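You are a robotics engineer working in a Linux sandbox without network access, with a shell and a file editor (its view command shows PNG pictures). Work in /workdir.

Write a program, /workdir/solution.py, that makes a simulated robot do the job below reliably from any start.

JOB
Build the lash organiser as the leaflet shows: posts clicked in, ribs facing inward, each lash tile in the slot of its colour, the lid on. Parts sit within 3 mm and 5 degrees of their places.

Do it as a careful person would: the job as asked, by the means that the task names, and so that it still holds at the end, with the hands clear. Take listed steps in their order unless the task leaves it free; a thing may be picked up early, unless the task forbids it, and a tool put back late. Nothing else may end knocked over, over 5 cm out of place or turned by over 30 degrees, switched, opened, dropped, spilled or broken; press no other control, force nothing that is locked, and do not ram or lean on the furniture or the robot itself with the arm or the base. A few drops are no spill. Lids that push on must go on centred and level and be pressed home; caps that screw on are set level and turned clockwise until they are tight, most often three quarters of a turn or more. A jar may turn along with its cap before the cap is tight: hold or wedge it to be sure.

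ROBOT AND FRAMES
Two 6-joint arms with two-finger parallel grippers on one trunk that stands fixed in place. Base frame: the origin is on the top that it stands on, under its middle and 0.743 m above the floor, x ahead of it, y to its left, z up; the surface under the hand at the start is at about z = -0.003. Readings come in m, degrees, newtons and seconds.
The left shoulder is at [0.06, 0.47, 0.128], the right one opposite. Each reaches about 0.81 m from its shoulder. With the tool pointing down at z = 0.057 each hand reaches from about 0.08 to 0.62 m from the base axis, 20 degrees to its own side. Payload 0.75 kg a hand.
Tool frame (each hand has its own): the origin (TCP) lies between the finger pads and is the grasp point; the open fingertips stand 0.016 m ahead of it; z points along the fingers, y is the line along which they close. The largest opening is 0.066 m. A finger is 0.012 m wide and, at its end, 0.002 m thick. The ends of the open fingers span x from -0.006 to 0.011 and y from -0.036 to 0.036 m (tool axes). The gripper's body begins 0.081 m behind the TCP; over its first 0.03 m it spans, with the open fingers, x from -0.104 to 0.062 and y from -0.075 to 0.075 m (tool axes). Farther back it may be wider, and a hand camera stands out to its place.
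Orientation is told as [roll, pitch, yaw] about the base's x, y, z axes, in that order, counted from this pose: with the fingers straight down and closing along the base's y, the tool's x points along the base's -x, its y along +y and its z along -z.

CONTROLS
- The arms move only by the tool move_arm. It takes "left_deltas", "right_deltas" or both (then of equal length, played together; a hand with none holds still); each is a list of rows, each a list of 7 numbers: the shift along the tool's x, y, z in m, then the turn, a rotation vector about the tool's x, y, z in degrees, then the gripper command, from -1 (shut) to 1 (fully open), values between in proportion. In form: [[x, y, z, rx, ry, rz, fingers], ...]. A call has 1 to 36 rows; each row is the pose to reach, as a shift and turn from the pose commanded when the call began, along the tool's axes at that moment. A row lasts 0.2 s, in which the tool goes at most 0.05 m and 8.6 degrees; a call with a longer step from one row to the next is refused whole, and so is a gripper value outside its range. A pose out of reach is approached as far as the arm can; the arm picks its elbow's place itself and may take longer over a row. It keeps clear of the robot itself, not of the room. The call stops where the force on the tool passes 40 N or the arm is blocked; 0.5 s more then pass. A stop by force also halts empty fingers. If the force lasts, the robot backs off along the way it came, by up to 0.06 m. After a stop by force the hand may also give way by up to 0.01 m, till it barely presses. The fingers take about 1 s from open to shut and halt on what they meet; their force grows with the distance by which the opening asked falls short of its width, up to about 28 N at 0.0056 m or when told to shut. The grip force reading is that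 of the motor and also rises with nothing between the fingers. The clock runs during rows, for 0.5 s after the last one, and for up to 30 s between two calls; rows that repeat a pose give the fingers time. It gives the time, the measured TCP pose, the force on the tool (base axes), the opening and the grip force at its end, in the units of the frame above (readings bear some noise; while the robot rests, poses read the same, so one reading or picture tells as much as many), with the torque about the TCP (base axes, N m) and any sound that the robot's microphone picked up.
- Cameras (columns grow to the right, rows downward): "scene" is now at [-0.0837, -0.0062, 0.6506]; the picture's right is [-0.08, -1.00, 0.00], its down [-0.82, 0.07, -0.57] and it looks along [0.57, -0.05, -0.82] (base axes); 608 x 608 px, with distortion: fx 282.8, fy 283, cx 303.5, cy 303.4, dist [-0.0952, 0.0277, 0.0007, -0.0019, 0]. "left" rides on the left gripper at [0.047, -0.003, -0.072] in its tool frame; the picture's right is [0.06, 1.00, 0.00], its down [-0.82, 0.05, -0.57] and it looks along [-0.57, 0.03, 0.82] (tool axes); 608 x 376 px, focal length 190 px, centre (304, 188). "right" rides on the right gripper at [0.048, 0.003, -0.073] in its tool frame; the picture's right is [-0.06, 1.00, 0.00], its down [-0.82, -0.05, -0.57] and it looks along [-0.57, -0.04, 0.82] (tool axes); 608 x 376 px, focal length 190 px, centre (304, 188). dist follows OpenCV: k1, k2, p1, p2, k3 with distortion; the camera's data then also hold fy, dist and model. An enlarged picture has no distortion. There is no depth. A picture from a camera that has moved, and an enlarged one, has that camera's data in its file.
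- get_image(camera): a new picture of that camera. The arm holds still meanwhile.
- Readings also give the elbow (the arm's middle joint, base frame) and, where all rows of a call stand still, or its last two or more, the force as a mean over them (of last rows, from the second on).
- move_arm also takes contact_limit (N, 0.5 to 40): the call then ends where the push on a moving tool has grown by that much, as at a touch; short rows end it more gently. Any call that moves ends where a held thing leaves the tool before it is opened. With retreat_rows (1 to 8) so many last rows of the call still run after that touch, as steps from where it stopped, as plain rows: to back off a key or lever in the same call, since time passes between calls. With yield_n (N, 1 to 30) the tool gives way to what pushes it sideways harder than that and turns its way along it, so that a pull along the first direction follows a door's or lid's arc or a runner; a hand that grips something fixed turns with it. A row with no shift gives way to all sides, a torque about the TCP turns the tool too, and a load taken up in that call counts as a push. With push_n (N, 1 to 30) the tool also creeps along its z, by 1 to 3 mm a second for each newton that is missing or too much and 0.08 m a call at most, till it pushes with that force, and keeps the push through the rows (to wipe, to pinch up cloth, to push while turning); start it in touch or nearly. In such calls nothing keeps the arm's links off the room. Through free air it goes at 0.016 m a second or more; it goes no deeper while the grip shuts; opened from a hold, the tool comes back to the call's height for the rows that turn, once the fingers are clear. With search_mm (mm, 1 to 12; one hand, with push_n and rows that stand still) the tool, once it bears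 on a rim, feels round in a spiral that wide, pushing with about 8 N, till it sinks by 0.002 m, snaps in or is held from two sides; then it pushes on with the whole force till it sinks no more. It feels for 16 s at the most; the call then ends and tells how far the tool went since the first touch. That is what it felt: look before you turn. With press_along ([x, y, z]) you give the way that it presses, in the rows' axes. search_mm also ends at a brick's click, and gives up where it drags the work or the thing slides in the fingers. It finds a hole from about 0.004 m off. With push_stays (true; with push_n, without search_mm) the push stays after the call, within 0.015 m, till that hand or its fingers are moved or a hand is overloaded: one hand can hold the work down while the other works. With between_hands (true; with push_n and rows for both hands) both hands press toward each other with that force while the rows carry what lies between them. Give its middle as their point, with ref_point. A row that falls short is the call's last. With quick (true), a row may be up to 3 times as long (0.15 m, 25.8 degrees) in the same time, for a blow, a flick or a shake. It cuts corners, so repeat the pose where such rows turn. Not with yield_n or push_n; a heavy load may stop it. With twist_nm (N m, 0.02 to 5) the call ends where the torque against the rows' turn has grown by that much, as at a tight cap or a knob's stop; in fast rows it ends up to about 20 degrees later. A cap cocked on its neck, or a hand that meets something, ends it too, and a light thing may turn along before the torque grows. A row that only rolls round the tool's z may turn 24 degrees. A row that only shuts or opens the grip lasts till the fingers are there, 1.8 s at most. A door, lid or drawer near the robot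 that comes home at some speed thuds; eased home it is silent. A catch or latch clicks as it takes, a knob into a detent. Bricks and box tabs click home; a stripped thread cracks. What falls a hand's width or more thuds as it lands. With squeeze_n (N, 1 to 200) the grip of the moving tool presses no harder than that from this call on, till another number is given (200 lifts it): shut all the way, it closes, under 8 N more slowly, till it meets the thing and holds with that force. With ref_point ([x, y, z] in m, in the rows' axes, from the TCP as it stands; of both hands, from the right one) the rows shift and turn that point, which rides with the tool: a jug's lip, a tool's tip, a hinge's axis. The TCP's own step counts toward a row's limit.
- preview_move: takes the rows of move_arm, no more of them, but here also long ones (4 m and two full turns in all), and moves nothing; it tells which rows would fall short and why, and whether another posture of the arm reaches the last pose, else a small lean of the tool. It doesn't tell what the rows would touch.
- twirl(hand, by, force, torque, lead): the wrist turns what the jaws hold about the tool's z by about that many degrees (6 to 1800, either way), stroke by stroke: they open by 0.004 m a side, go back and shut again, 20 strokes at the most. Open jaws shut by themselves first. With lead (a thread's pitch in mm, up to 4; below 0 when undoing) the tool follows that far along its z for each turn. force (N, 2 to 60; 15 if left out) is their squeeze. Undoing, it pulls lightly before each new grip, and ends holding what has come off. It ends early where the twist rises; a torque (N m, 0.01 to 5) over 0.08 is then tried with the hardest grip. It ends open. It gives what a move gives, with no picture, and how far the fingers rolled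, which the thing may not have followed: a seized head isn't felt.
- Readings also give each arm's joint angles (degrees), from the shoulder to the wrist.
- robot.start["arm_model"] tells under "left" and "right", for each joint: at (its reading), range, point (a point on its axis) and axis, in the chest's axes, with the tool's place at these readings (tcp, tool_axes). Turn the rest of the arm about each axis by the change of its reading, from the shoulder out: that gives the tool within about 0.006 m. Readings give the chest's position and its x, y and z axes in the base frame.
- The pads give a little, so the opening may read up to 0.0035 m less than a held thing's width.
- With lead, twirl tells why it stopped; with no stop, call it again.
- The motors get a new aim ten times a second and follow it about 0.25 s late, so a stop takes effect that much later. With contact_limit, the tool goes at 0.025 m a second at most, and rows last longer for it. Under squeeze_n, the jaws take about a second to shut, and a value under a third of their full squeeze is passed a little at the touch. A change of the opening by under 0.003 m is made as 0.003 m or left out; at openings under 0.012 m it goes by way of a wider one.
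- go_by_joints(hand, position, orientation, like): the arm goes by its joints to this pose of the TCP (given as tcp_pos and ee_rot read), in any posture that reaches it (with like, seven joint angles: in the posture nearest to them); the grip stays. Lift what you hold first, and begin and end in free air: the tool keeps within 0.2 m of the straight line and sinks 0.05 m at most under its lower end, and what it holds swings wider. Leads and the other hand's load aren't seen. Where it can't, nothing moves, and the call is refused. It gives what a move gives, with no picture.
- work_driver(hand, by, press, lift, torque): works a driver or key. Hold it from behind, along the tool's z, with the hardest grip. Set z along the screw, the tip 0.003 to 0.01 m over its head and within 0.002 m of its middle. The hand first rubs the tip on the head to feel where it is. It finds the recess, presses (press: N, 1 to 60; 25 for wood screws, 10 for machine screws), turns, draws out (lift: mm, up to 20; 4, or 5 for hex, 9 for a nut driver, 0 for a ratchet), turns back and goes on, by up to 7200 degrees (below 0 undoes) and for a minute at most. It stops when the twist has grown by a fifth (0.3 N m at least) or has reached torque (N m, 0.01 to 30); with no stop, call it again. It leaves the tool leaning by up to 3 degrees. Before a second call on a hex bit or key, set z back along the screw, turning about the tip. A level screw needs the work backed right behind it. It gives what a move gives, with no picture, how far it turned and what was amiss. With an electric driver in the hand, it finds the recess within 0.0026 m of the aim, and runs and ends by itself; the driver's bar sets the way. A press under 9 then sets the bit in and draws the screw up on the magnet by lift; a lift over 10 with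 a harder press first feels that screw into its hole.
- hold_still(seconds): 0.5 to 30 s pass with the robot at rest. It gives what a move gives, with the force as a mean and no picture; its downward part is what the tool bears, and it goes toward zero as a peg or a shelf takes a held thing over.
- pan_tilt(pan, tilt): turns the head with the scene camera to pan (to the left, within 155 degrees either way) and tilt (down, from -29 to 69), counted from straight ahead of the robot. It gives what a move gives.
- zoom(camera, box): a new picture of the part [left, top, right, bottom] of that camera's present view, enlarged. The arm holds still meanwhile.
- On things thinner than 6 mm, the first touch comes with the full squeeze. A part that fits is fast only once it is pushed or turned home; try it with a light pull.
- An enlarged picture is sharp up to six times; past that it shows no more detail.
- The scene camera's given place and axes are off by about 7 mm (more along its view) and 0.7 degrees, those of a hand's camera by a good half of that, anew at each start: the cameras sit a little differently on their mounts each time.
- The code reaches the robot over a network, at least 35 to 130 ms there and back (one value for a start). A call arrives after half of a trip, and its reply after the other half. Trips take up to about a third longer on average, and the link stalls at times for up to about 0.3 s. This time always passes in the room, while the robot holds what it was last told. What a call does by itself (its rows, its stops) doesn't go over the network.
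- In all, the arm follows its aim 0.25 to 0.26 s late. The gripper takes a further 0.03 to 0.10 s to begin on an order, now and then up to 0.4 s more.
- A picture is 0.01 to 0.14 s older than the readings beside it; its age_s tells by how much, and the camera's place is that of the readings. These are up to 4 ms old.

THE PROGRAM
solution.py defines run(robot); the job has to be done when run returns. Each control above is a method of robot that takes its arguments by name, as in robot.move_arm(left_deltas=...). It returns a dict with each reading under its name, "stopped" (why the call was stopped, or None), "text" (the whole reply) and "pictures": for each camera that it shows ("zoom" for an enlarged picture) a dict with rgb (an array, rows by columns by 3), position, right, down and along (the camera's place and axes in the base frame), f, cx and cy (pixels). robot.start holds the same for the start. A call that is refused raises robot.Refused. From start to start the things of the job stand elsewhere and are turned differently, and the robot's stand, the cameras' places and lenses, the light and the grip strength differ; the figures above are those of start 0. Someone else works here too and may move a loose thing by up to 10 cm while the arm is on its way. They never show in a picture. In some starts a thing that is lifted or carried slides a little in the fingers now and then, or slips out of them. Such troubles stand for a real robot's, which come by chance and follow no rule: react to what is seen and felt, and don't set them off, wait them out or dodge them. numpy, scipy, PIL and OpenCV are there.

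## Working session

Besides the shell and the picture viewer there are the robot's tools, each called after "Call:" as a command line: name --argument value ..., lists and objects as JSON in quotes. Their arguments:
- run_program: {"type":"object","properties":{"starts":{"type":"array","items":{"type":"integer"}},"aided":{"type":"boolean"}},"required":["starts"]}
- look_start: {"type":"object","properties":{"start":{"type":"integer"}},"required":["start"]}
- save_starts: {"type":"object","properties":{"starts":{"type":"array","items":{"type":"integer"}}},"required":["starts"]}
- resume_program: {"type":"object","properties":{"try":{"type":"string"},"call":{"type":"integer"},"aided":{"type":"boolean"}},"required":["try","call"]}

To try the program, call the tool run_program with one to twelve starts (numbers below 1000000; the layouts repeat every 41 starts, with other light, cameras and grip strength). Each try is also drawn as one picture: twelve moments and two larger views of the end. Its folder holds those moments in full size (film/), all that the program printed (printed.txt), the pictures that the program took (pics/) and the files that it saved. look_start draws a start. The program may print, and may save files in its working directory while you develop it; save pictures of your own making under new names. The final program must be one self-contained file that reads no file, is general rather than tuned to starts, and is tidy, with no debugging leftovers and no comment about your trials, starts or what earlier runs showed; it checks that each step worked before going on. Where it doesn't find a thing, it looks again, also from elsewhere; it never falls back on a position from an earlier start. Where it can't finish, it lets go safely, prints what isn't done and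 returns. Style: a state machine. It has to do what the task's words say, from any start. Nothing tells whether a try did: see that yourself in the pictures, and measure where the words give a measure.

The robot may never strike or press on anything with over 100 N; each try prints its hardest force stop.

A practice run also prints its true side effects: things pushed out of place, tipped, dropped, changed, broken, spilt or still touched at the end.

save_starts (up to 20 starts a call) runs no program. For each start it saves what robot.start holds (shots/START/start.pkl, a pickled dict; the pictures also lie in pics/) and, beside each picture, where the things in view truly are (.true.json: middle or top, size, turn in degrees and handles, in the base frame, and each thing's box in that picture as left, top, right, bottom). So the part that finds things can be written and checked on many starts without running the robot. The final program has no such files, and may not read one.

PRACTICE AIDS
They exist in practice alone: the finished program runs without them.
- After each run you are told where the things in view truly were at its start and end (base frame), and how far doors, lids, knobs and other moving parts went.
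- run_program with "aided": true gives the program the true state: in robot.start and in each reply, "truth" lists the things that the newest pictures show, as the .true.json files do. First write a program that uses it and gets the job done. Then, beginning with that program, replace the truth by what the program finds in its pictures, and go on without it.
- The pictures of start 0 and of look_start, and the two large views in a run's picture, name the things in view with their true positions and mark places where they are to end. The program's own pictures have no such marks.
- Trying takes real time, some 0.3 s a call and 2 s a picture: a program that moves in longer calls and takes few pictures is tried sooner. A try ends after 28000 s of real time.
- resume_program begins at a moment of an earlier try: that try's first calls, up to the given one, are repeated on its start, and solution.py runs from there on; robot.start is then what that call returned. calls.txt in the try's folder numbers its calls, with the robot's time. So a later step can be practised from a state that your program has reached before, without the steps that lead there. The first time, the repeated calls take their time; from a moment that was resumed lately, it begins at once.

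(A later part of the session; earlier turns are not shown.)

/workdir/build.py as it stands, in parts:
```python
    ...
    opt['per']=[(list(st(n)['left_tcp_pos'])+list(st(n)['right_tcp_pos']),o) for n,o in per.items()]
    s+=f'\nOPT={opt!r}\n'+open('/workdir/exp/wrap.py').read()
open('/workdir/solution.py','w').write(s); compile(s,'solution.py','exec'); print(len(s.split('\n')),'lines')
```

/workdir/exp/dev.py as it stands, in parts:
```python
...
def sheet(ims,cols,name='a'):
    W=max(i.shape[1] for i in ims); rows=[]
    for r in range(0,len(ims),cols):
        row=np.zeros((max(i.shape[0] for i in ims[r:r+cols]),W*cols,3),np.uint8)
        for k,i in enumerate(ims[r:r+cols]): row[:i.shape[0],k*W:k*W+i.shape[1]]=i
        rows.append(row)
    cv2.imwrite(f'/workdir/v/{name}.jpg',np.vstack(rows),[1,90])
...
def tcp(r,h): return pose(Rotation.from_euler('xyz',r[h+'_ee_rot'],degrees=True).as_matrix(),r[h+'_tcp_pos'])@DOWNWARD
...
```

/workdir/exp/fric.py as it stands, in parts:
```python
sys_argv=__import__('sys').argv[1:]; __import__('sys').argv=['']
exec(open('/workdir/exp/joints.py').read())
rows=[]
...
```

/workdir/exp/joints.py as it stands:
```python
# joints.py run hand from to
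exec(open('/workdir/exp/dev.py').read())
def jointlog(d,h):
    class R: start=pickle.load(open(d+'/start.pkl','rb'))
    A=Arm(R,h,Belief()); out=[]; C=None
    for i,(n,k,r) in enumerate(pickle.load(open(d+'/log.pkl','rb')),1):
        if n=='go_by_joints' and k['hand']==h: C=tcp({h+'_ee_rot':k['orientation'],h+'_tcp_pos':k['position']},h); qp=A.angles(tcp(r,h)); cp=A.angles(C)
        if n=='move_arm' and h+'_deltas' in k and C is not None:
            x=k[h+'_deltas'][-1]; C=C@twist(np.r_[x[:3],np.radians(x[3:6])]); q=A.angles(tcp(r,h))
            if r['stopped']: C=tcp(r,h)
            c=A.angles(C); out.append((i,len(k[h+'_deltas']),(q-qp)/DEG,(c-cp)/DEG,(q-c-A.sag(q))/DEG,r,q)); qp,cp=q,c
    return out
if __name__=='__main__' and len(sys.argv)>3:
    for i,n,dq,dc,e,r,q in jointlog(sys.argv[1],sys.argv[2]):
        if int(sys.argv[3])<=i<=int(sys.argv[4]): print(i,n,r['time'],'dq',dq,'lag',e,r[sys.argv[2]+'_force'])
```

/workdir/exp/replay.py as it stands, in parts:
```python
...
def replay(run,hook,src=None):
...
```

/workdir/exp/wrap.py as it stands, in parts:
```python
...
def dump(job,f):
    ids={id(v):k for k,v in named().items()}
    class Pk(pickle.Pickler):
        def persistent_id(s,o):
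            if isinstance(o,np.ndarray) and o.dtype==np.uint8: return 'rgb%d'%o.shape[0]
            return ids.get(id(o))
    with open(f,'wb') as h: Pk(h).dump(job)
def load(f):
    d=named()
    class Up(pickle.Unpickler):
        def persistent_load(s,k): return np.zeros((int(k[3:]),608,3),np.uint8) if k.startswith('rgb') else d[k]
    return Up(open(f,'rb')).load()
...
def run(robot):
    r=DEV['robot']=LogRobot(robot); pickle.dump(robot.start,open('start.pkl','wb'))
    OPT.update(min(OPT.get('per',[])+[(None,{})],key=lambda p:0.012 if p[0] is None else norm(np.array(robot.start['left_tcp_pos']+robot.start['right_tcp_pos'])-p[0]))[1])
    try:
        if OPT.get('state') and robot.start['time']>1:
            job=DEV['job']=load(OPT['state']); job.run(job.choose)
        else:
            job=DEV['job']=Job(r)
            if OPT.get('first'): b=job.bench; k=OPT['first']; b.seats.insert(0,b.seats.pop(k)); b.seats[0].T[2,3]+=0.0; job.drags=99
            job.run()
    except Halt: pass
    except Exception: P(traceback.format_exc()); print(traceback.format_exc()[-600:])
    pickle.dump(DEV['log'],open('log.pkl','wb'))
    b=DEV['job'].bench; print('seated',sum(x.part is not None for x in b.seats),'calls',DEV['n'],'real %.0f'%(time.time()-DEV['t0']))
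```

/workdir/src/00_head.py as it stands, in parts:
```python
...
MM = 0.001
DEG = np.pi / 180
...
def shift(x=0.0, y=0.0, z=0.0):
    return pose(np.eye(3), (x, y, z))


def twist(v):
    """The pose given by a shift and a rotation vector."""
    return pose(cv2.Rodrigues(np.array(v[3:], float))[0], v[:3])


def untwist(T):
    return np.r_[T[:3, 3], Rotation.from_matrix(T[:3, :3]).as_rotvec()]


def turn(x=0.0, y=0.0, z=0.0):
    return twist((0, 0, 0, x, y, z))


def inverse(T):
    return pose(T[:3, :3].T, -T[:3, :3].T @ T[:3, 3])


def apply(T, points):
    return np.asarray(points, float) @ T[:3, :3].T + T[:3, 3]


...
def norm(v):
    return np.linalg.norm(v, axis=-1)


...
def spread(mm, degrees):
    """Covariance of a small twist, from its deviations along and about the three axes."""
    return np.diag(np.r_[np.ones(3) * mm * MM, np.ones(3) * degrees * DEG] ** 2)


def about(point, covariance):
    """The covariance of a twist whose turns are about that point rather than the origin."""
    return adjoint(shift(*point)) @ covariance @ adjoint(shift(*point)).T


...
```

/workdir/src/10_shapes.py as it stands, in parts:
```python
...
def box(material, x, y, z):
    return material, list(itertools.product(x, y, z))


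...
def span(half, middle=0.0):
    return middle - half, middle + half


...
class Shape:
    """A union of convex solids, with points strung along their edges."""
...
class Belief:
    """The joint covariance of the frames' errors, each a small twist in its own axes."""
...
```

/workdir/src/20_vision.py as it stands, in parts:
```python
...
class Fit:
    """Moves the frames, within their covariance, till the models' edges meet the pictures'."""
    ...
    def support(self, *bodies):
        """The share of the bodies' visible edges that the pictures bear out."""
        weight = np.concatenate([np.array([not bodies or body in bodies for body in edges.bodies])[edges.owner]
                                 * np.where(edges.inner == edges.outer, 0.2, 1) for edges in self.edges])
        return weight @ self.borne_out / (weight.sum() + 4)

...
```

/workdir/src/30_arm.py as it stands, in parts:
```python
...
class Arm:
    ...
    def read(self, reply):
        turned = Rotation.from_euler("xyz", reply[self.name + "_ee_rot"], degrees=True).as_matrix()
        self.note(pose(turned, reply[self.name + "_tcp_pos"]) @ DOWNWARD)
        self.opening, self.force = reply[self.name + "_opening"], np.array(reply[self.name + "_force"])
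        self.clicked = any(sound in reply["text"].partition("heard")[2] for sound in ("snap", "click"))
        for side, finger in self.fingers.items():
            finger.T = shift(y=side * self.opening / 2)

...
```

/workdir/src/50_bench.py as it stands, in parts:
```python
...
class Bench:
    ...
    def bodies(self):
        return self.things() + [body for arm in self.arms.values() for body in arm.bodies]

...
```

View /workdir/v/a.jpg

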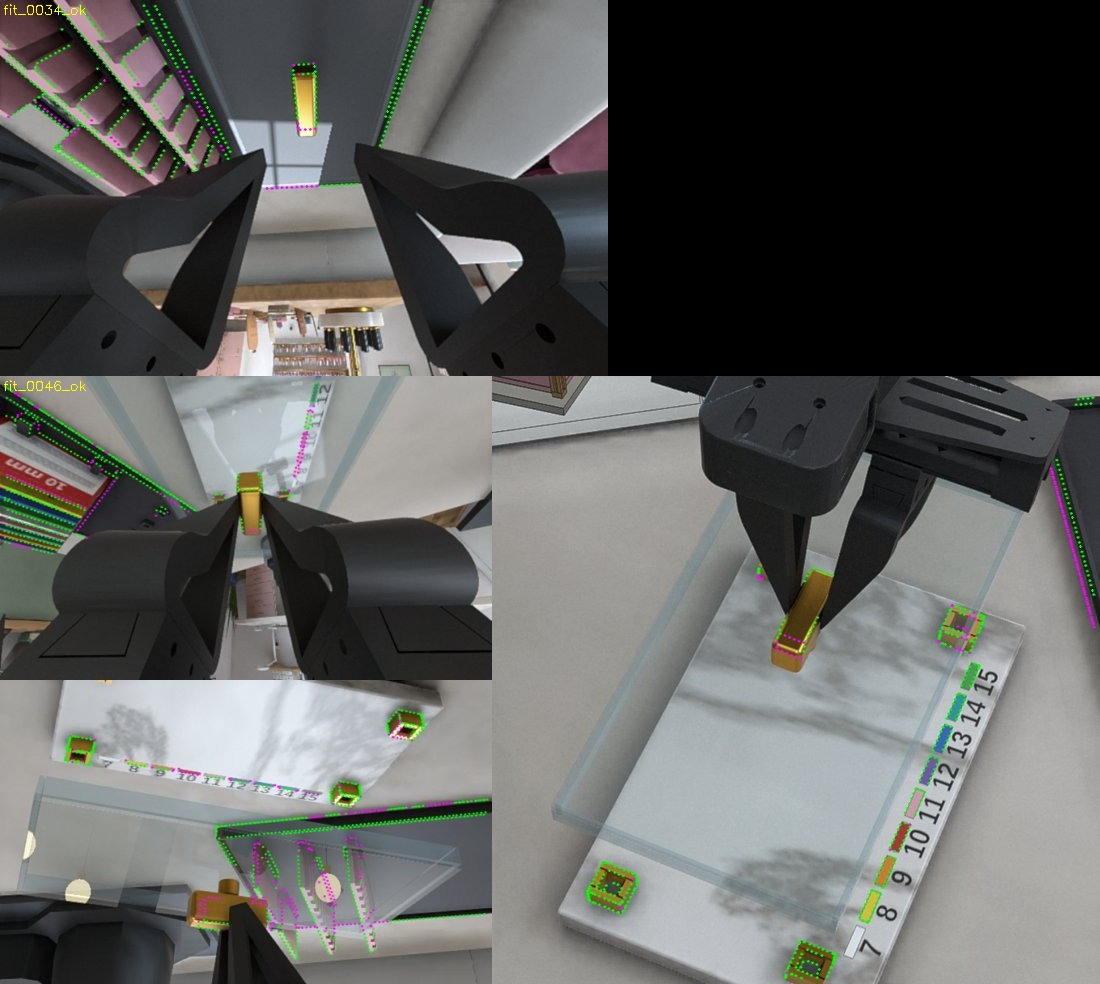

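```bash
cd /workdir && cat exp/replay.py exp/dev.py; cat exp/edges2.py; python3 - <<'E'
import json
for t in json.load(open('/workdir/shots/3/pics/000_scene.true.json')) if isinstance(json.load(open('/workdir/shots/3/pics/000_scene.true.json')),list) else json.load(open('/workdir/shots/3/pics/000_scene.true.json'))['things']:
    if 'lid' in str(t) or 'foot' in str(t): print(t)
E
python3 - <<'E'
import cv2,numpy as np
d='/workdir/runs/012_start3/pics/'
a=cv2.imread(d+'061_zoom.png'); a=cv2.resize(a,None,fx=2.2,fy=2.2,interpolation=cv2.INTER_CUBIC)
cv2.imwrite('/workdir/v/a.jpg',a)
E
```

```text
# replay(run, hook): reruns runs/RUN/solution.py against its log; hook(G) may patch the program's globals
import glob,json,pickle,sys,os,cv2,numpy as np
def replay(run,hook,src=None):
    d='/workdir/runs/'+run; G={'__name__':'__main__'}; exec(compile(open(src or d+'/solution.py').read(),'sol','exec'),G)
    os.makedirs('/tmp/r'+run,exist_ok=True); os.chdir('/tmp/r'+run)
    log=pickle.load(open(d+'/log.pkl','rb')); fs=sorted([f for f in glob.glob(d+'/pics/*.png') if '/000_' not in f],key=lambda f:int(os.path.basename(f).split('_')[0]))
    class R:
        Refused=KeyError; start=pickle.load(open(d+'/start.pkl','rb'))
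        def __getattr__(s,n):
            def f(**k):
                if not log or log[0][0]!=n: print('replay ends',n,G['DEV']['n']); raise G['Halt']
                r=log.pop(0)[2]
                for p in r['pictures'].values(): p['rgb']=cv2.imread(fs.pop(0))[...,::-1].copy()
                return r
            return f
    G['dump']=lambda *a:None; G['savefit']=lambda *a:None
    hook(G); G['run'](R()); return G
import glob,json,pickle,sys,time,os
for _f in sorted(glob.glob('/workdir/src/*.py')): exec(compile(open(_f).read(),_f,'exec'))
np.set_printoptions(precision=2,suppress=True,linewidth=200)
def loadpic(f):
    p=json.load(open(f[:-4]+'.json')); p={k:(np.array(v) if isinstance(v,list) else v) for k,v in p.items()}
    p['rgb']=cv2.imread(f)[...,::-1].copy(); return p
def campose(p):
    u,_,vt=np.linalg.svd(np.c_[p['right'],p['down'],p['along']]); return pose(u@vt,p['position'])
def greyof(rgb):
    a=rgb.reshape(-1,3)[::7].astype(float); mx,mn=a.max(1),a.min(1)
    k=(mx-mn<0.35*mx)&(mx>95)&(mx<250)
    g=np.median(a[k],0) if k.sum()>50 else np.array([170.,160,150])
    return g.mean()*(g/g.mean())**0.7
def draw(fit,k=0,sc=1):
    e=fit.edges[k]; im=np.clip(e.view.colour*170,0,255).astype(np.uint8)[...,::-1].copy()
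    im=cv2.resize(im,None,fx=sc,fy=sc,interpolation=cv2.INTER_CUBIC)
    o=sum(len(x.pixels) for x in fit.edges[:k]); ok=(fit.agreement[o:]>0.05)&(abs(fit.miss[o:])<1.5)
    for i,(b,j) in enumerate(zip(e.owner,e.index)):
        B=e.bodies[b]; p=(e.view.project(apply(B.world,B.shape.points[j]))+0.5)*sc-0.5
        cv2.circle(im,tuple(np.rint(np.clip(p,-999,9999)*8).astype(int)),7,(0,255,0) if ok[i] else (255,0,255),-1,cv2.LINE_AA,3)
    return im
def sheet(ims,cols,name='a'):
    W=max(i.shape[1] for i in ims); rows=[]
    for r in range(0,len(ims),cols):
        row=np.zeros((max(i.shape[0] for i in ims[r:r+cols]),W*cols,3),np.uint8)
        for k,i in enumerate(ims[r:r+cols]): row[:i.shape[0],k*W:k*W+i.shape[1]]=i
        rows.append(row)
    cv2.imwrite(f'/workdir/v/{name}.jpg',np.vstack(rows),[1,90])
def runlog(d):
    """list of (call,args,reply,picture or None,last reading)"""
    log=pickle.load(open(d+'/log.pkl','rb')); fs=[f for f in sorted(glob.glob(d+'/pics/*.png')) if '/000_' not in f]; out=[]; last=None
    for n,k,r in log:
        if 'time' in r: last=r
        out.append((n,k,r,fs.pop(0) if r['pictures'] else None,last))
    return out
def dimstep(fits,build,D,names,sig=1.5):
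    """Gauss-Newton step on dimensions D[names]; build(D) -> {body name: solids}"""
    V=lambda D:{k:np.vstack([np.array(c,float) for _,c in s])*MM for k,s in build(D).items()}
    V0=V(D); dV=[]
    for n in names:
        V1=V({**D,n:D[n]+0.01}); dV.append({k:(V1[k]-V0[k])/0.01 for k in V0})
    H=np.eye(len(names))/sig**2; g=np.zeros(len(names))
    for fit in fits:
        K=[]
        for e in fit.edges:
            k=np.zeros((len(e.owner),len(names)))
            for b in set(e.owner):
                B=e.bodies[b]; m=e.owner==b
                if B.name not in V0: continue
                push=np.c_[e.across,-np.sum(e.across*e.local[:,:2],1)/e.local[:,2]]*e.view.f/e.local[:,2:]
                push=(push@e.view.camera.world[:3,:3].T@B.world[:3,:3])[m]
                en=B.shape.ends[B.shape.edge[e.index[m]]]; t=B.shape.share[e.index[m]][:,None]
                for j,d in enumerate(dV): k[m,j]=np.sum(push*(d[B.name][en[:,0]]*(1-t)+d[B.name][en[:,1]]*t),1)
            K.append(k)
        K=np.vstack(K); w=fit.agreement/1.5**2; J=fit.slopes
        A=(K.T*w)@J; H+=(K.T*w)@K-A@fit.posterior@A.T; g+=(K.T*w)@fit.miss
    C=np.linalg.inv(H); s=C@g
    for n,x in zip(names,s): D[n]=round(D[n]+x,3)
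    print(' '.join(f'{n}={D[n]:.2f}({np.sqrt(C[i,i]):.2f})' for i,n in enumerate(names)))
def tcp(r,h): return pose(Rotation.from_euler('xyz',r[h+'_ee_rot'],degrees=True).as_matrix(),r[h+'_tcp_pos'])@DOWNWARD
Rot=Rotation
def truth(s): return json.load(open(f'/workdir/shots/{s}/pics/000_scene.true.json'))['things']
import pickle,numpy as np,sys
np.set_printoptions(precision=2,suppress=True,linewidth=200)
D=pickle.load(open('/tmp/edges.pkl','rb'))
for name in sys.argv[1:]:
    a=D[name].copy(); mid=(a[:,:3]+a[:,3:6])/2; d=abs(a[:,3:6]-a[:,:3]); p=a[:,6:9]
    for ax in ((0,) if name=='side panel' else (1,) if 'tray' in name else (0,1)):
        s=np.where(mid[:,ax]<0,-1,1); mid[:,ax]*=s; p[:,ax]*=s
    if name=='post':
        sw=(mid[:,1]>mid[:,0]+1e-6)
        for x in (mid,d,p): x[sw,:2]=x[sw,1::-1]
    if name=='side panel':
        r=(mid[:,0]<80)&(d[:,0]<20); x=mid[:,0]%20-10; p[r,0]*=np.where(x[r]<0,-1,1); mid[r,0]=abs(x[r])
    key=np.round(np.c_[mid,d],1); print(name)
    for k in np.unique(key,axis=0):
        m=(key==k).all(1)&(np.linalg.norm(p,axis=1)>1.5); P,y,w0=p[m],a[m,9],a[m,10]
        if m.sum()<150: continue
        x=np.zeros(3)
        for wd in (6,5,4,3,3,2,2,1.5,1.5):
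            w=w0*np.exp(-.5*((y-P@x)/wd)**2); x=np.linalg.solve((P.T*w)@P+np.eye(3)*w.sum()*0.05,(P.T*w)@y)
        print('  mid',k[:3],'along','xyz'[k[3:].argmax()],'n',m.sum(),'in %.2f'%np.mean((abs(y-P@x)<1.5)&(w0>0.1)),'off',x)
{'name': 'organiser foot', 'centre': [0.275, -0.064, 0.005], 'size': [0.244, 0.15, 0.026], 'yaw': -27.0, 'tilt': 0, 'foot_top_z': [-0.008, 0.018], 'box': [276, 233, 362, 326]}
{'name': 'ribbed side panel', 'centre': [0.351, -0.354, 0.019], 'size': [0.195, 0.009, 0.042], 'yaw': -87.0, 'tilt': 0, 'foot_top_z': [-0.002, 0.04], 'box': [388, 236, 457, 255]}
{'name': 'end panel', 'centre': [0.268, -0.417, 0.019], 'size': [0.091, 0.004, 0.042], 'yaw': -87.0, 'tilt': 0, 'foot_top_z': [-0.002, 0.04], 'box': [434, 263, 470, 275]}
{'name': 'ribbed side panel', 'centre': [0.307, -0.356, 0.019], 'size': [0.195, 0.009, 0.042], 'yaw': -87.0, 'tilt': 0, 'foot_top_z': [-0.002, 0.04], 'box': [391, 249, 463, 268]}
{'name': 'end panel', 'centre': [0.261, -0.301, 0.019], 'size': [0.091, 0.004, 0.042], 'yaw': -87.0, 'tilt': 0, 'foot_top_z': [-0.002, 0.04], 'box': [393, 267, 431, 279]}
{'name': 'white lash tile', 'centre': [0.352, 0.245, 0.03], 'size': [0.094, 0.005, 0.064], 'yaw': 7.0, 'tilt': 0, 'foot_top_z': [-0.002, 0.062], 'box': [199, 230, 210, 271]}
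{'name': 'yellow lash tile', 'centre': [0.36, 0.173, 0.03], 'size': [0.094, 0.005, 0.064], 'yaw': 7.0, 'tilt': 0, 'foot_top_z': [-0.002, 0.062], 'box': [226, 226, 236, 267]}
{'name': 'orange lash tile', 'centre': [0.344, 0.316, 0.03], 'size': [0.094, 0.005, 0.064], 'yaw': 7.0, 'tilt': 0, 'foot_top_z': [-0.002, 0.062], 'box': [172, 234, 184, 276]}
{'name': 'red lash tile', 'centre': [0.363, 0.149, 0.03], 'size': [0.094, 0.005, 0.064], 'yaw': 7.0, 'tilt': 0, 'foot_top_z': [-0.002, 0.062], 'box': [236, 225, 245, 266]}
{'name': 'pink lash tile', 'centre': [0.349, 0.269, 0.03], 'size': [0.094, 0.005, 0.064], 'yaw': 7.0, 'tilt': 0, 'foot_top_z': [-0.002, 0.062], 'box': [190, 231, 202, 273]}
{'name': 'purple lash tile', 'centre': [0.341, 0.34, 0.03], 'size': [0.094, 0.005, 0.064], 'yaw': 7.0, 'tilt': 0, 'foot_top_z': [-0.002, 0.062], 'box': [162, 235, 176, 277]}
{'name': 'blue lash tile', 'centre': [0.357, 0.197, 0.03], 'size': [0.094, 0.005, 0.064], 'yaw': 7.0, 'tilt': 0, 'foot_top_z': [-0.002, 0.062], 'box': [218, 227, 227, 268]}
{'name': 'teal lash tile', 'centre': [0.346, 0.292, 0.03], 'size': [0.094, 0.005, 0.064], 'yaw': 7.0, 'tilt': 0, 'foot_top_z': [-0.002, 0.062], 'box': [181, 233, 192, 274]}
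{'name': 'green lash tile', 'centre': [0.355, 0.221, 0.03], 'size': [0.094, 0.005, 0.064], 'yaw': 7.0, 'tilt': 0, 'foot_top_z': [-0.002, 0.062], 'box': [209, 228, 219, 270]}
{'name': 'organiser lid', 'centre': [0.44, -0.349, 0.016], 'size': [0.23, 0.126, 0.036], 'yaw': -87.0, 'tilt': 0, 'foot_top_z': [-0.002, 0.034], 'box': [369, 204, 453, 246]}
{'name': 'corner post', 'centre': [0.082, 0.127, 0.001], 'size': [0.018, 0.018, 0.067], 'yaw': -68.0, 'tilt': 90, 'foot_top_z': [-0.008, 0.01], 'box': [232, 342, 261, 361]}
```

View /workdir/v/a.jpg

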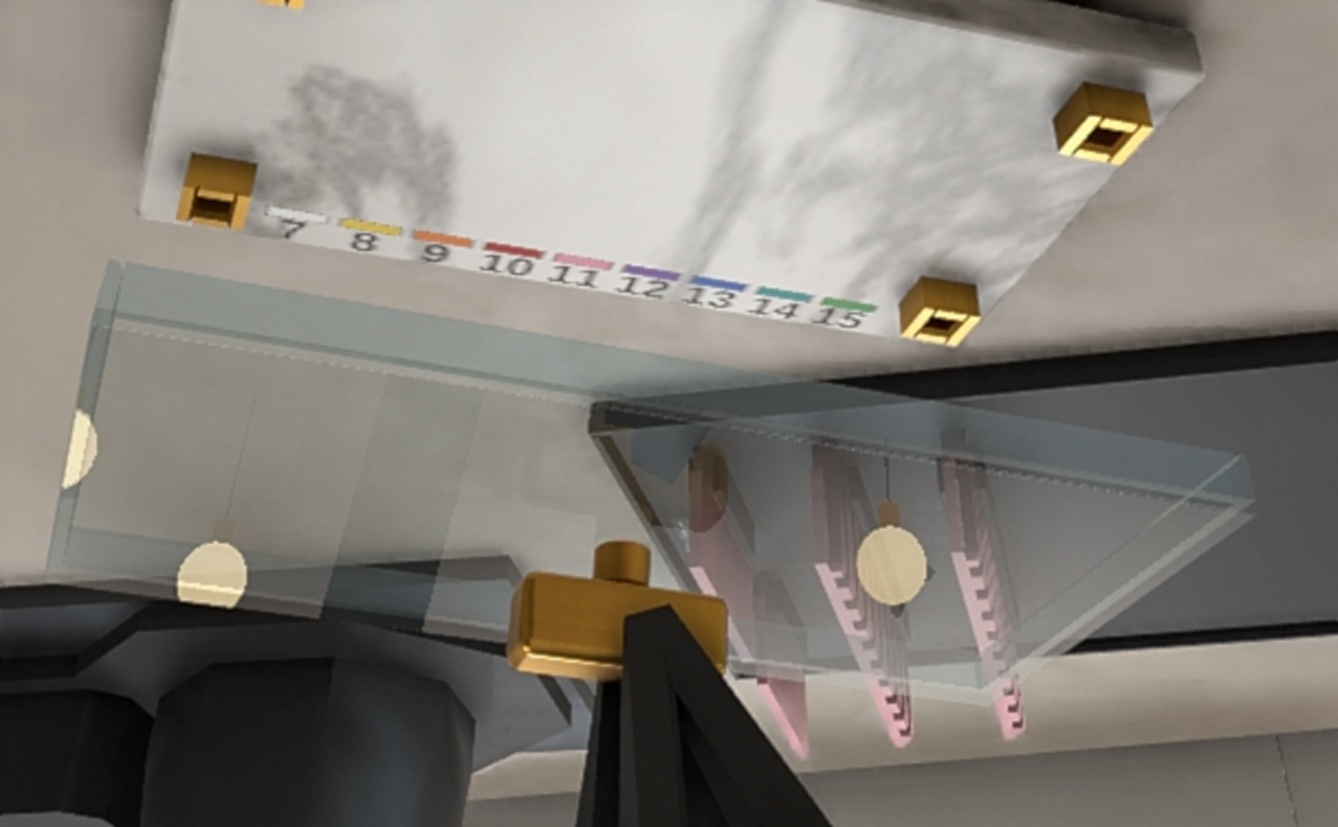

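```bash
cd /workdir && cat > /tmp/c.py <<'E'
import sys; sys.path.insert(0,'/workdir/exp')
from replay import *
S={}
def hook(G):
    c=G['Bench'].confirm
    def f(s,views,*w,**k):
        r=c(s,views,*w,**k); S['v']=views; return r
    G['Bench'].confirm=f
G=replay('012_start3',hook)
j=G['DEV']['job']
pickle.dump(([(v.colour,v.f,v.centre,v.camera.world) for v in S['v']],j.part.world),open('/tmp/lid.pkl','wb'))
E
python3 /tmp/c.py; cat > /tmp/d.py <<'E'
exec(open('/workdir/exp/dev.py').read())
V,T=pickle.load(open('/tmp/lid.pkl','rb'))
col,f,c,C=V[1]
im=cv2.resize(np.clip((col-0.45)*330,0,255).astype(np.uint8)[...,::-1],None,fx=2,fy=2,interpolation=cv2.INTER_CUBIC)
cv2.imwrite('/workdir/v/a.jpg',im)
E
python3 /tmp/d.py
```

```text
seated 0 calls 46 real 6
```

View /workdir/v/a.jpg

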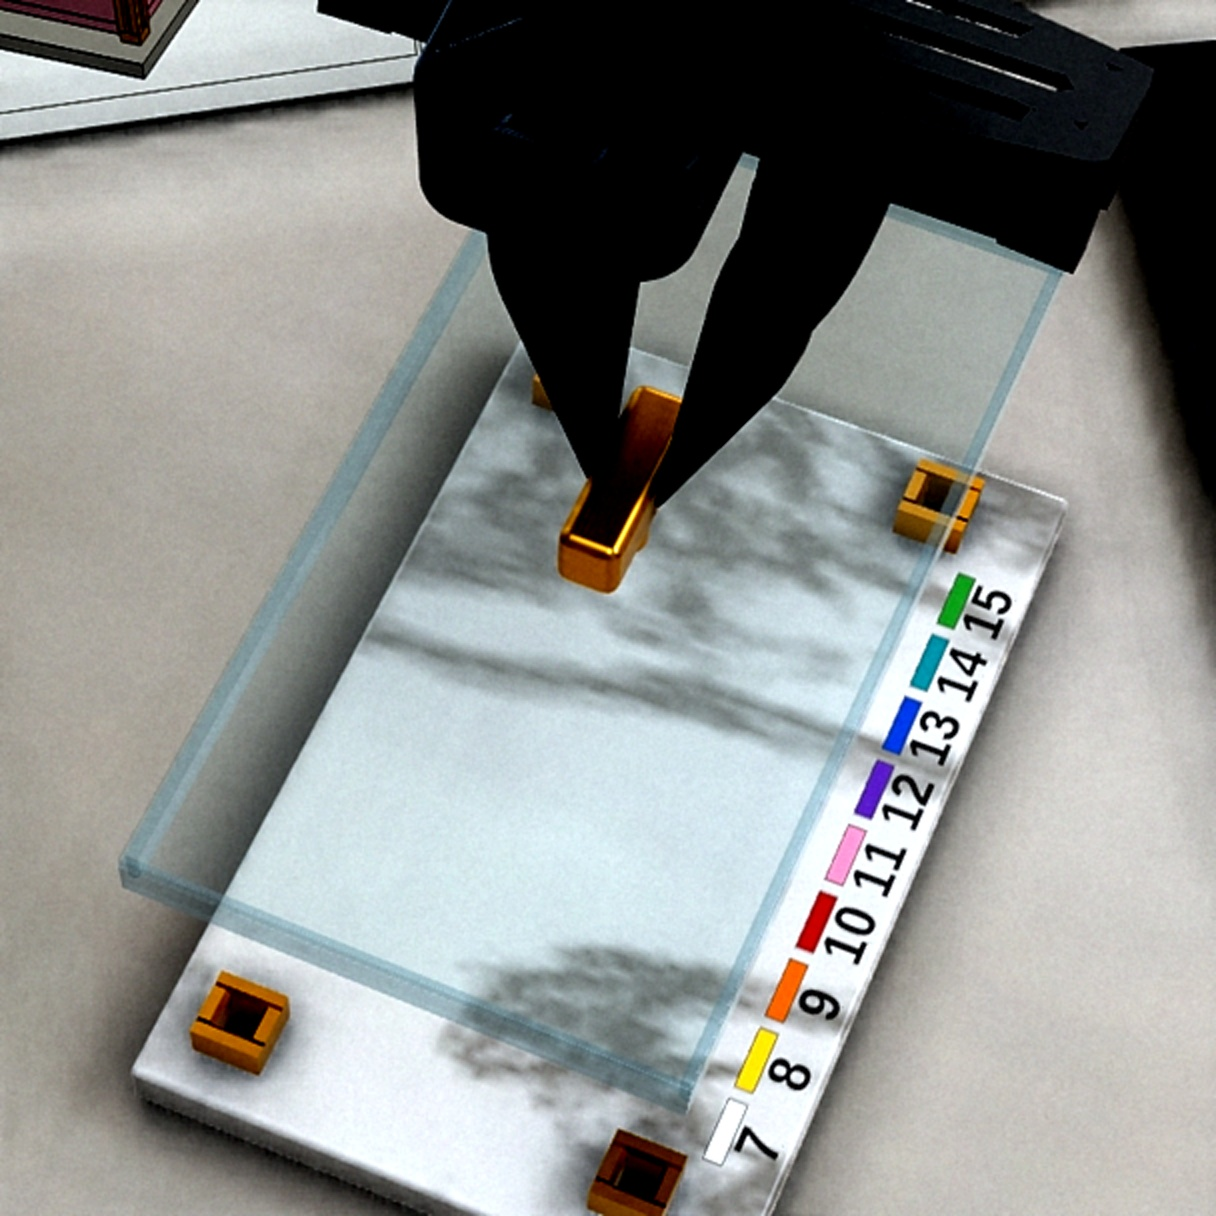

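```bash
cd /workdir && cat > /tmp/d.py <<'E'
exec(open('/workdir/exp/dev.py').read())
from scipy.optimize import least_squares
V,T=pickle.load(open('/tmp/lid.pkl','rb'))
def proj(k,T,p):
    col,f,c,C=V[k]; l=apply(inverse(C)@T,np.array(p)*MM); return f*l[...,:2]/l[...,2:]+c
obs=[(1,2,(120,858),1),(1,2,(122,886),0),(1,2,(692,1085),1),(1,2,(686,1114),0),(2,2.2,(110,260),0),(2,2.2,(48,568),1),(2,2.2,(1245,452),0),(2,2.2,(1255,515),1)]
def res(x):
    r=[]
    for k,s,p,top in obs:
        p=(np.array(p)+.5)/s-.5
        q=proj(k,T@twist(x[:6]*[MM,MM,MM,DEG,DEG,DEG]),[(a,b,x[6]*top) for a in(-115,115) for b in(-63,63)])-p
        r+=list(q[norm(q).argmin()])
    return np.array(r)
s=least_squares(res,np.r_[np.zeros(6),12]); print(s.x,s.fun)
T=T@twist(s.x[:6]*[MM,MM,MM,DEG,DEG,DEG])
sh=Shape([box('gold',span(20),span(7),(20,36)),box('gold',span(5),span(5),(12,20)),box('gold',span(115),span(63),(0,12)),box('gold',span(112),span(60),(0,8))])
ims=[]
for k,cen,w in ((2,(0,0,25),130),(1,(0,0,25),130),(0,(0,0,25),130),(2,(115,63,5),80),(1,(115,63,5),60),(1,(115,-63,5),60)):
    col=V[k][0]; z=420/w; c=proj(k,T,cen); M=np.array([[z,0,210-z*c[0]],[0,z,210-z*c[1]]])
    im=cv2.warpAffine(np.clip((col-(0.45 if w<100 else 0))*(330 if w<100 else 170),0,255).astype(np.uint8)[...,::-1].copy(),M,(420,420),flags=cv2.INTER_CUBIC)
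    for p in proj(k,T,sh.points[::2]/MM): cv2.circle(im,tuple(np.rint(np.clip(M@np.r_[p,1],-999,999)).astype(int)),1,(0,0,255),-1)
    ims.append(im)
sheet(ims,3)
E
python3 /tmp/d.py
```

```text
[ 2.44 -0.12 -0.85 -0.93  0.09  0.17 12.01] [-0.51  0.39  0.98 -0.12 -0.82  4.43 -0.57  1.67  1.04  0.59  0.77  3.09  1.67  0.14  2.98 -1.19]
```

View /workdir/v/a.jpg

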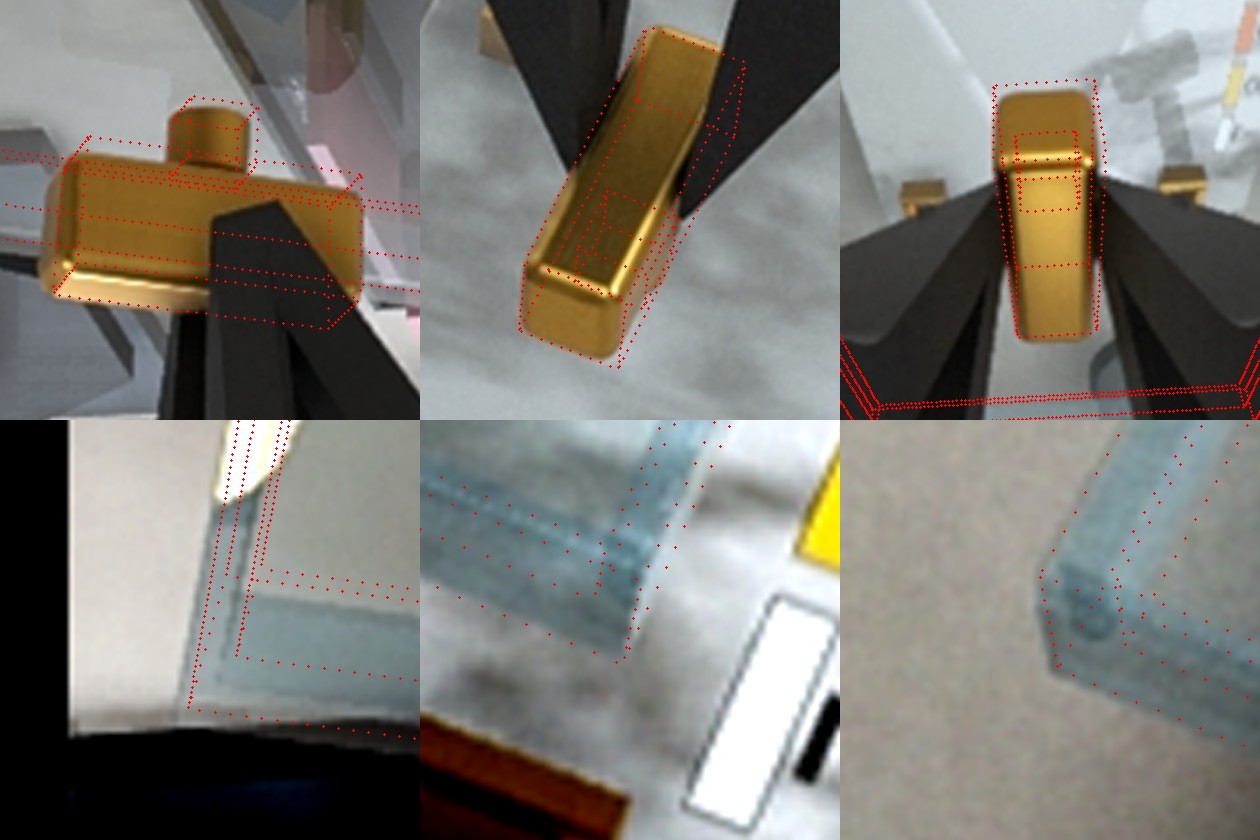

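```bash
cd /workdir && cat > /tmp/b.py <<'E'
import sys; sys.argv=sys.argv[:1]
src=open('/workdir/exp/joints.py').read()
src=src.replace("        if n=='move_arm' and h+","        if r.get('stopped') and h+'_deltas' not in k: print('reset',untwist(inverse(C)@tcp(r,h))/[MM,MM,MM,DEG,DEG,DEG]); C=tcp(r,h)\n        if n=='move_arm' and h+")
exec(src)
for i,n,dq,dc,e,r,q in jointlog('runs/012_start8','right'):
    if i in (85,117,119,120,123,127,151,152): print(i,dq,e)
L=pickle.load(open('runs/012_start8/log.pkl','rb'))
for i in range(40,56):
    r=L[i][2]
    if 'time' in r: print(i+1,L[i][0],r['right_tcp_pos'],r['right_ee_rot'],r['right_force'],r['left_opening'],r['left_force'])
E
python3 /tmp/b.py
```

```text
reset [-0.59 -0.24  4.99 -0.36  0.86 -0.63]
85 [ 38.02   8.42   1.98   7.99  -9.33 -71.2 ] [-0.08 -0.52 -1.2  -0.54  0.15  0.29]
117 [ 60.63  39.93 -37.49 -12.36 -31.38 106.22] [-0.22 -0.38 -1.27 -0.67  0.66 -0.19]
119 [ 0.19 -0.01  0.15  0.16 -0.36 -0.03] [-0.25  0.62 -1.   -1.14  0.31  0.58]
120 [-0.32  0.82  2.09 -0.87 -2.73  0.83] [ 0.16 -0.64 -0.83 -0.79  0.33 -0.22]
123 [ 0.01 -0.01  0.    0.17  0.08  0.05] [ 0.09 -0.78  0.35 -1.07 -0.06  0.17]
127 [ 0.16  0.02  0.36 -1.1  -0.77  0.88] [-0.4   0.55 -0.66 -1.13  0.43  0.29]
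151 [ 0.05 -0.13  0.41 -0.3  -0.55 -0.06] [-0.53  0.44 -0.59 -1.54 -0.01  0.47]
152 [ 0.11 -0.2   0.46 -0.27 -0.53 -0.12] [-0.47  0.37 -0.54 -1.51  0.01  0.42]
41 move_arm [0.3044, -0.5806, 0.2303] [2.1, -1.6, 0.4] [7.8, -1.9, 3.3] 0.017 [13.3, -12.5, -0.8]
42 move_arm [0.3044, -0.5806, 0.2303] [2.1, -1.6, 0.4] [7.0, -1.9, 3.9] 0.017 [-2.4, -0.4, -0.5]
44 move_arm [0.304, -0.5808, 0.2302] [2.0, -1.5, 0.4] [2.3, -1.9, 1.3] 0.0 [-1.7, 5.3, -0.2]
45 move_arm [0.304, -0.5808, 0.2302] [2.0, -1.5, 0.4] [1.8, -2.6, 1.1] 0.0 [1.6, -1.1, -5.1]
46 move_arm [0.304, -0.5808, 0.2302] [2.0, -1.5, 0.4] [2.5, -1.8, 0.5] 0.0291 [1.4, -3.5, -3.6]
47 move_arm [0.304, -0.5808, 0.2302] [2.0, -1.5, 0.4] [1.2, -1.9, 0.7] 0.0291 [0.2, 0.3, -5.2]
48 move_arm [0.304, -0.5808, 0.2302] [2.0, -1.5, 0.4] [1.1, -2.2, 1.5] 0.0291 [0.2, -0.9, -5.0]
49 go_by_joints [0.304, -0.5808, 0.2302] [2.0, -1.5, 0.4] [1.7, -1.3, 1.7] 0.0291 [-3.6, 12.0, -5.9]
50 move_arm [0.304, -0.5808, 0.2302] [2.0, -1.5, 0.4] [1.0, -1.8, 1.7] 0.0291 [6.3, 1.4, 4.0]
53 move_arm [0.3043, -0.5804, 0.2302] [2.1, -1.6, 0.4] [1.5, 1.1, -1.1] 0.0291 [0.9, -0.7, 3.4]
54 move_arm [0.3043, -0.5804, 0.2302] [2.1, -1.6, 0.4] [0.6, 0.0, -0.4] 0.0291 [0.9, -1.2, 5.1]
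56 move_arm [0.3043, -0.5804, 0.2302] [2.1, -1.6, 0.4] [1.0, 0.0, -0.4] 0.0291 [0.0, -1.3, 2.9]
```

```bash
cd /workdir && cat > /tmp/c.py <<'E'
import sys; sys.path.insert(0,'/workdir/exp')
from replay import *
def hook(G):
    globals().update({k:G[k] for k in 'Fit Belief about spread shift turn MM'.split()})
    c=G['Bench'].confirm
    def f(s,views,*w,**k):
        r=c(s,views,*w,**k)
        if r and w and w[0].name=='post':
            p=w[0]; T0=p.T; out=[]
            for T in (T0,T0@shift(z=58*MM)@turn(x=np.pi)):
                p.T=T; fit=Fit(views,s.bodies(),[p],Belief([(p,about(p.shape.centre,spread([0.7,0.7,4],1)))]),30)
                out+=[fit.support(),fit.score,len(fit.noise),(~fit.borne_out).sum()]
            p.T=T0; print(G['DEV']['n'],len(views),' '.join('%.2f'%x if x<1 else '%.0f'%x for x in out),'FLIP'*bool(out[4]>out[0]))
        return r
    G['Bench'].confirm=f
    G['OPT']['until']=4
for r in sys.argv[1:]: print(r); replay(r,hook)
E
(python3 /tmp/c.py 012_start6 012_start8 012_start12 > /tmp/o1 &  python3 /tmp/c.py 012_start0 012_start1 > /tmp/o2; wait); paste /tmp/o1 /tmp/o2
```

```text
012_start6	012_start0
57 1 0.86 36 40 2 0.87 43 50 3 FLIP	58 1 0.91 41 43 0.00 0.69 33 45 11 
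68 3 0.79 152 280 72 0.97 201 273 7 FLIP	71 3 0.96 211 282 6 0.79 155 258 43 
86 3 0.76 141 270 79 0.95 170 246 13 FLIP	84 3 0.97 212 280 3 0.77 155 262 48 
91 3 0.75 141 276 89 0.95 200 269 10 FLIP	97 3 0.97 208 277 2 0.78 156 268 48 
110 3 0.88 141 243 46 0.96 178 253 11 FLIP	110 3 0.96 173 234 5 0.86 157 233 24 
115 3 0.77 143 262 76 0.96 189 259 7 FLIP	pick: the post is not where it was
133 3 0.83 138 255 71 0.95 173 249 16 FLIP	130 1 0.91 47 53 2 0.77 42 55 10 
138 3 0.75 144 281 87 0.94 216 295 17 FLIP	144 3 0.98 359 474 12 0.79 272 460 95 
154 3 0.84 139 248 56 0.94 171 248 18 FLIP	149 3 0.97 366 487 20 0.79 277 457 86 
159 3 0.78 148 279 78 0.96 200 272 13 FLIP	162 3 0.92 248 369 22 0.77 198 349 58 
180 3 0.76 136 270 74 0.89 172 268 36 FLIP	175 3 0.91 207 330 32 0.90 207 322 26 
back_out: the post does not go in	180 1 0.86 40 49 3 0.75 33 47 8 
seated 0 calls 181 real 39	194 3 0.97 360 502 16 0.75 245 497 135 
012_start8	199 3 0.96 352 502 18 0.73 240 484 135 
88 1 0.92 44 47 0.00 0.75 39 49 9 	210 3 0.95 226 320 9 0.74 189 341 70 
100 3 0.93 188 257 18 0.72 144 276 80 	227 3 0.91 200 315 20 0.86 198 318 31 
113 3 0.96 188 275 18 0.77 163 283 61 	233 1 0.92 46 48 0.00 0.76 40 51 9 
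118 1 0.90 55 75 3 0.86 50 71 5 	replay ends move_arm 244
157 3 0.89 263 444 54 0.76 199 405 101 	seated 3 calls 244 real 57
171 3 0.89 270 446 51 0.78 211 412 91 	012_start1
194 3 0.91 272 441 43 0.77 205 402 95 	59 1 0.93 58 73 1 0.80 50 74 10 
enter: the right hand does not settle	71 3 0.88 250 412 42 0.71 212 411 88 
seated 1 calls 225 real 32	84 3 0.95 242 372 18 0.88 227 361 36 
012_start12	89 1 0.91 41 43 0.00 0.74 38 50 10 
57 1 0.91 54 69 2 0.80 49 77 12 	101 3 0.97 195 315 8 0.78 155 315 56 
68 3 0.96 176 233 11 0.72 124 223 67 	110 3 0.95 187 314 24 0.79 149 310 58 
80 3 0.97 169 233 4 0.75 139 235 52 	124 3 0.94 186 338 32 0.88 175 346 51 
85 1 0.93 50 54 0.00 0.75 45 60 12 	128 1 0.92 40 47 0.00 0.73 28 41 10 
99 3 0.99 390 486 3 0.79 283 461 90 	141 3 0.95 389 578 36 0.71 276 587 180 
104 3 0.98 395 503 12 0.79 302 484 93 	146 3 0.96 400 589 34 0.74 288 575 153 
117 3 0.98 306 466 11 0.79 242 438 61 	158 3 0.94 236 359 24 0.73 181 345 75 
130 3 0.97 272 422 16 0.92 249 393 24 	168 3 0.94 240 357 29 0.73 181 343 80 
135 1 0.92 52 55 1 0.73 45 62 14 	181 3 0.95 220 324 19 0.85 201 316 42 
149 3 0.97 399 551 12 0.76 300 538 126 	186 1 0.92 41 46 0.00 0.73 34 47 10 
154 3 0.98 412 567 11 0.79 301 520 103 	200 3 0.97 313 400 9 0.83 230 365 81 
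167 3 0.91 286 460 26 0.77 228 433 75 	205 3 0.98 285 343 4 0.85 218 318 54 
180 3 0.98 301 478 10 0.89 256 438 44 	216 3 0.93 268 415 41 0.72 183 383 108 
185 1 0.91 46 50 1 0.68 39 55 15 	225 3 0.95 268 402 32 0.73 189 383 112 
198 3 0.99 443 550 2 0.81 333 521 86 	234 3 0.94 271 412 37 0.72 187 383 111 
203 3 0.97 423 542 15 0.81 329 517 94 	243 3 0.94 268 407 39 0.72 187 384 110 
215 3 0.97 252 362 13 0.85 196 329 44 	253 3 0.94 266 403 37 0.73 190 383 108 
228 3 0.97 246 354 11 0.84 190 324 45 	back_out: the post does not go in
237 3 0.97 244 352 9 0.80 188 324 56 	seated 3 calls 260 real 44
251 3 0.95 208 317 27 0.91 188 294 30 	
seated 4 calls 253 real 37	
```

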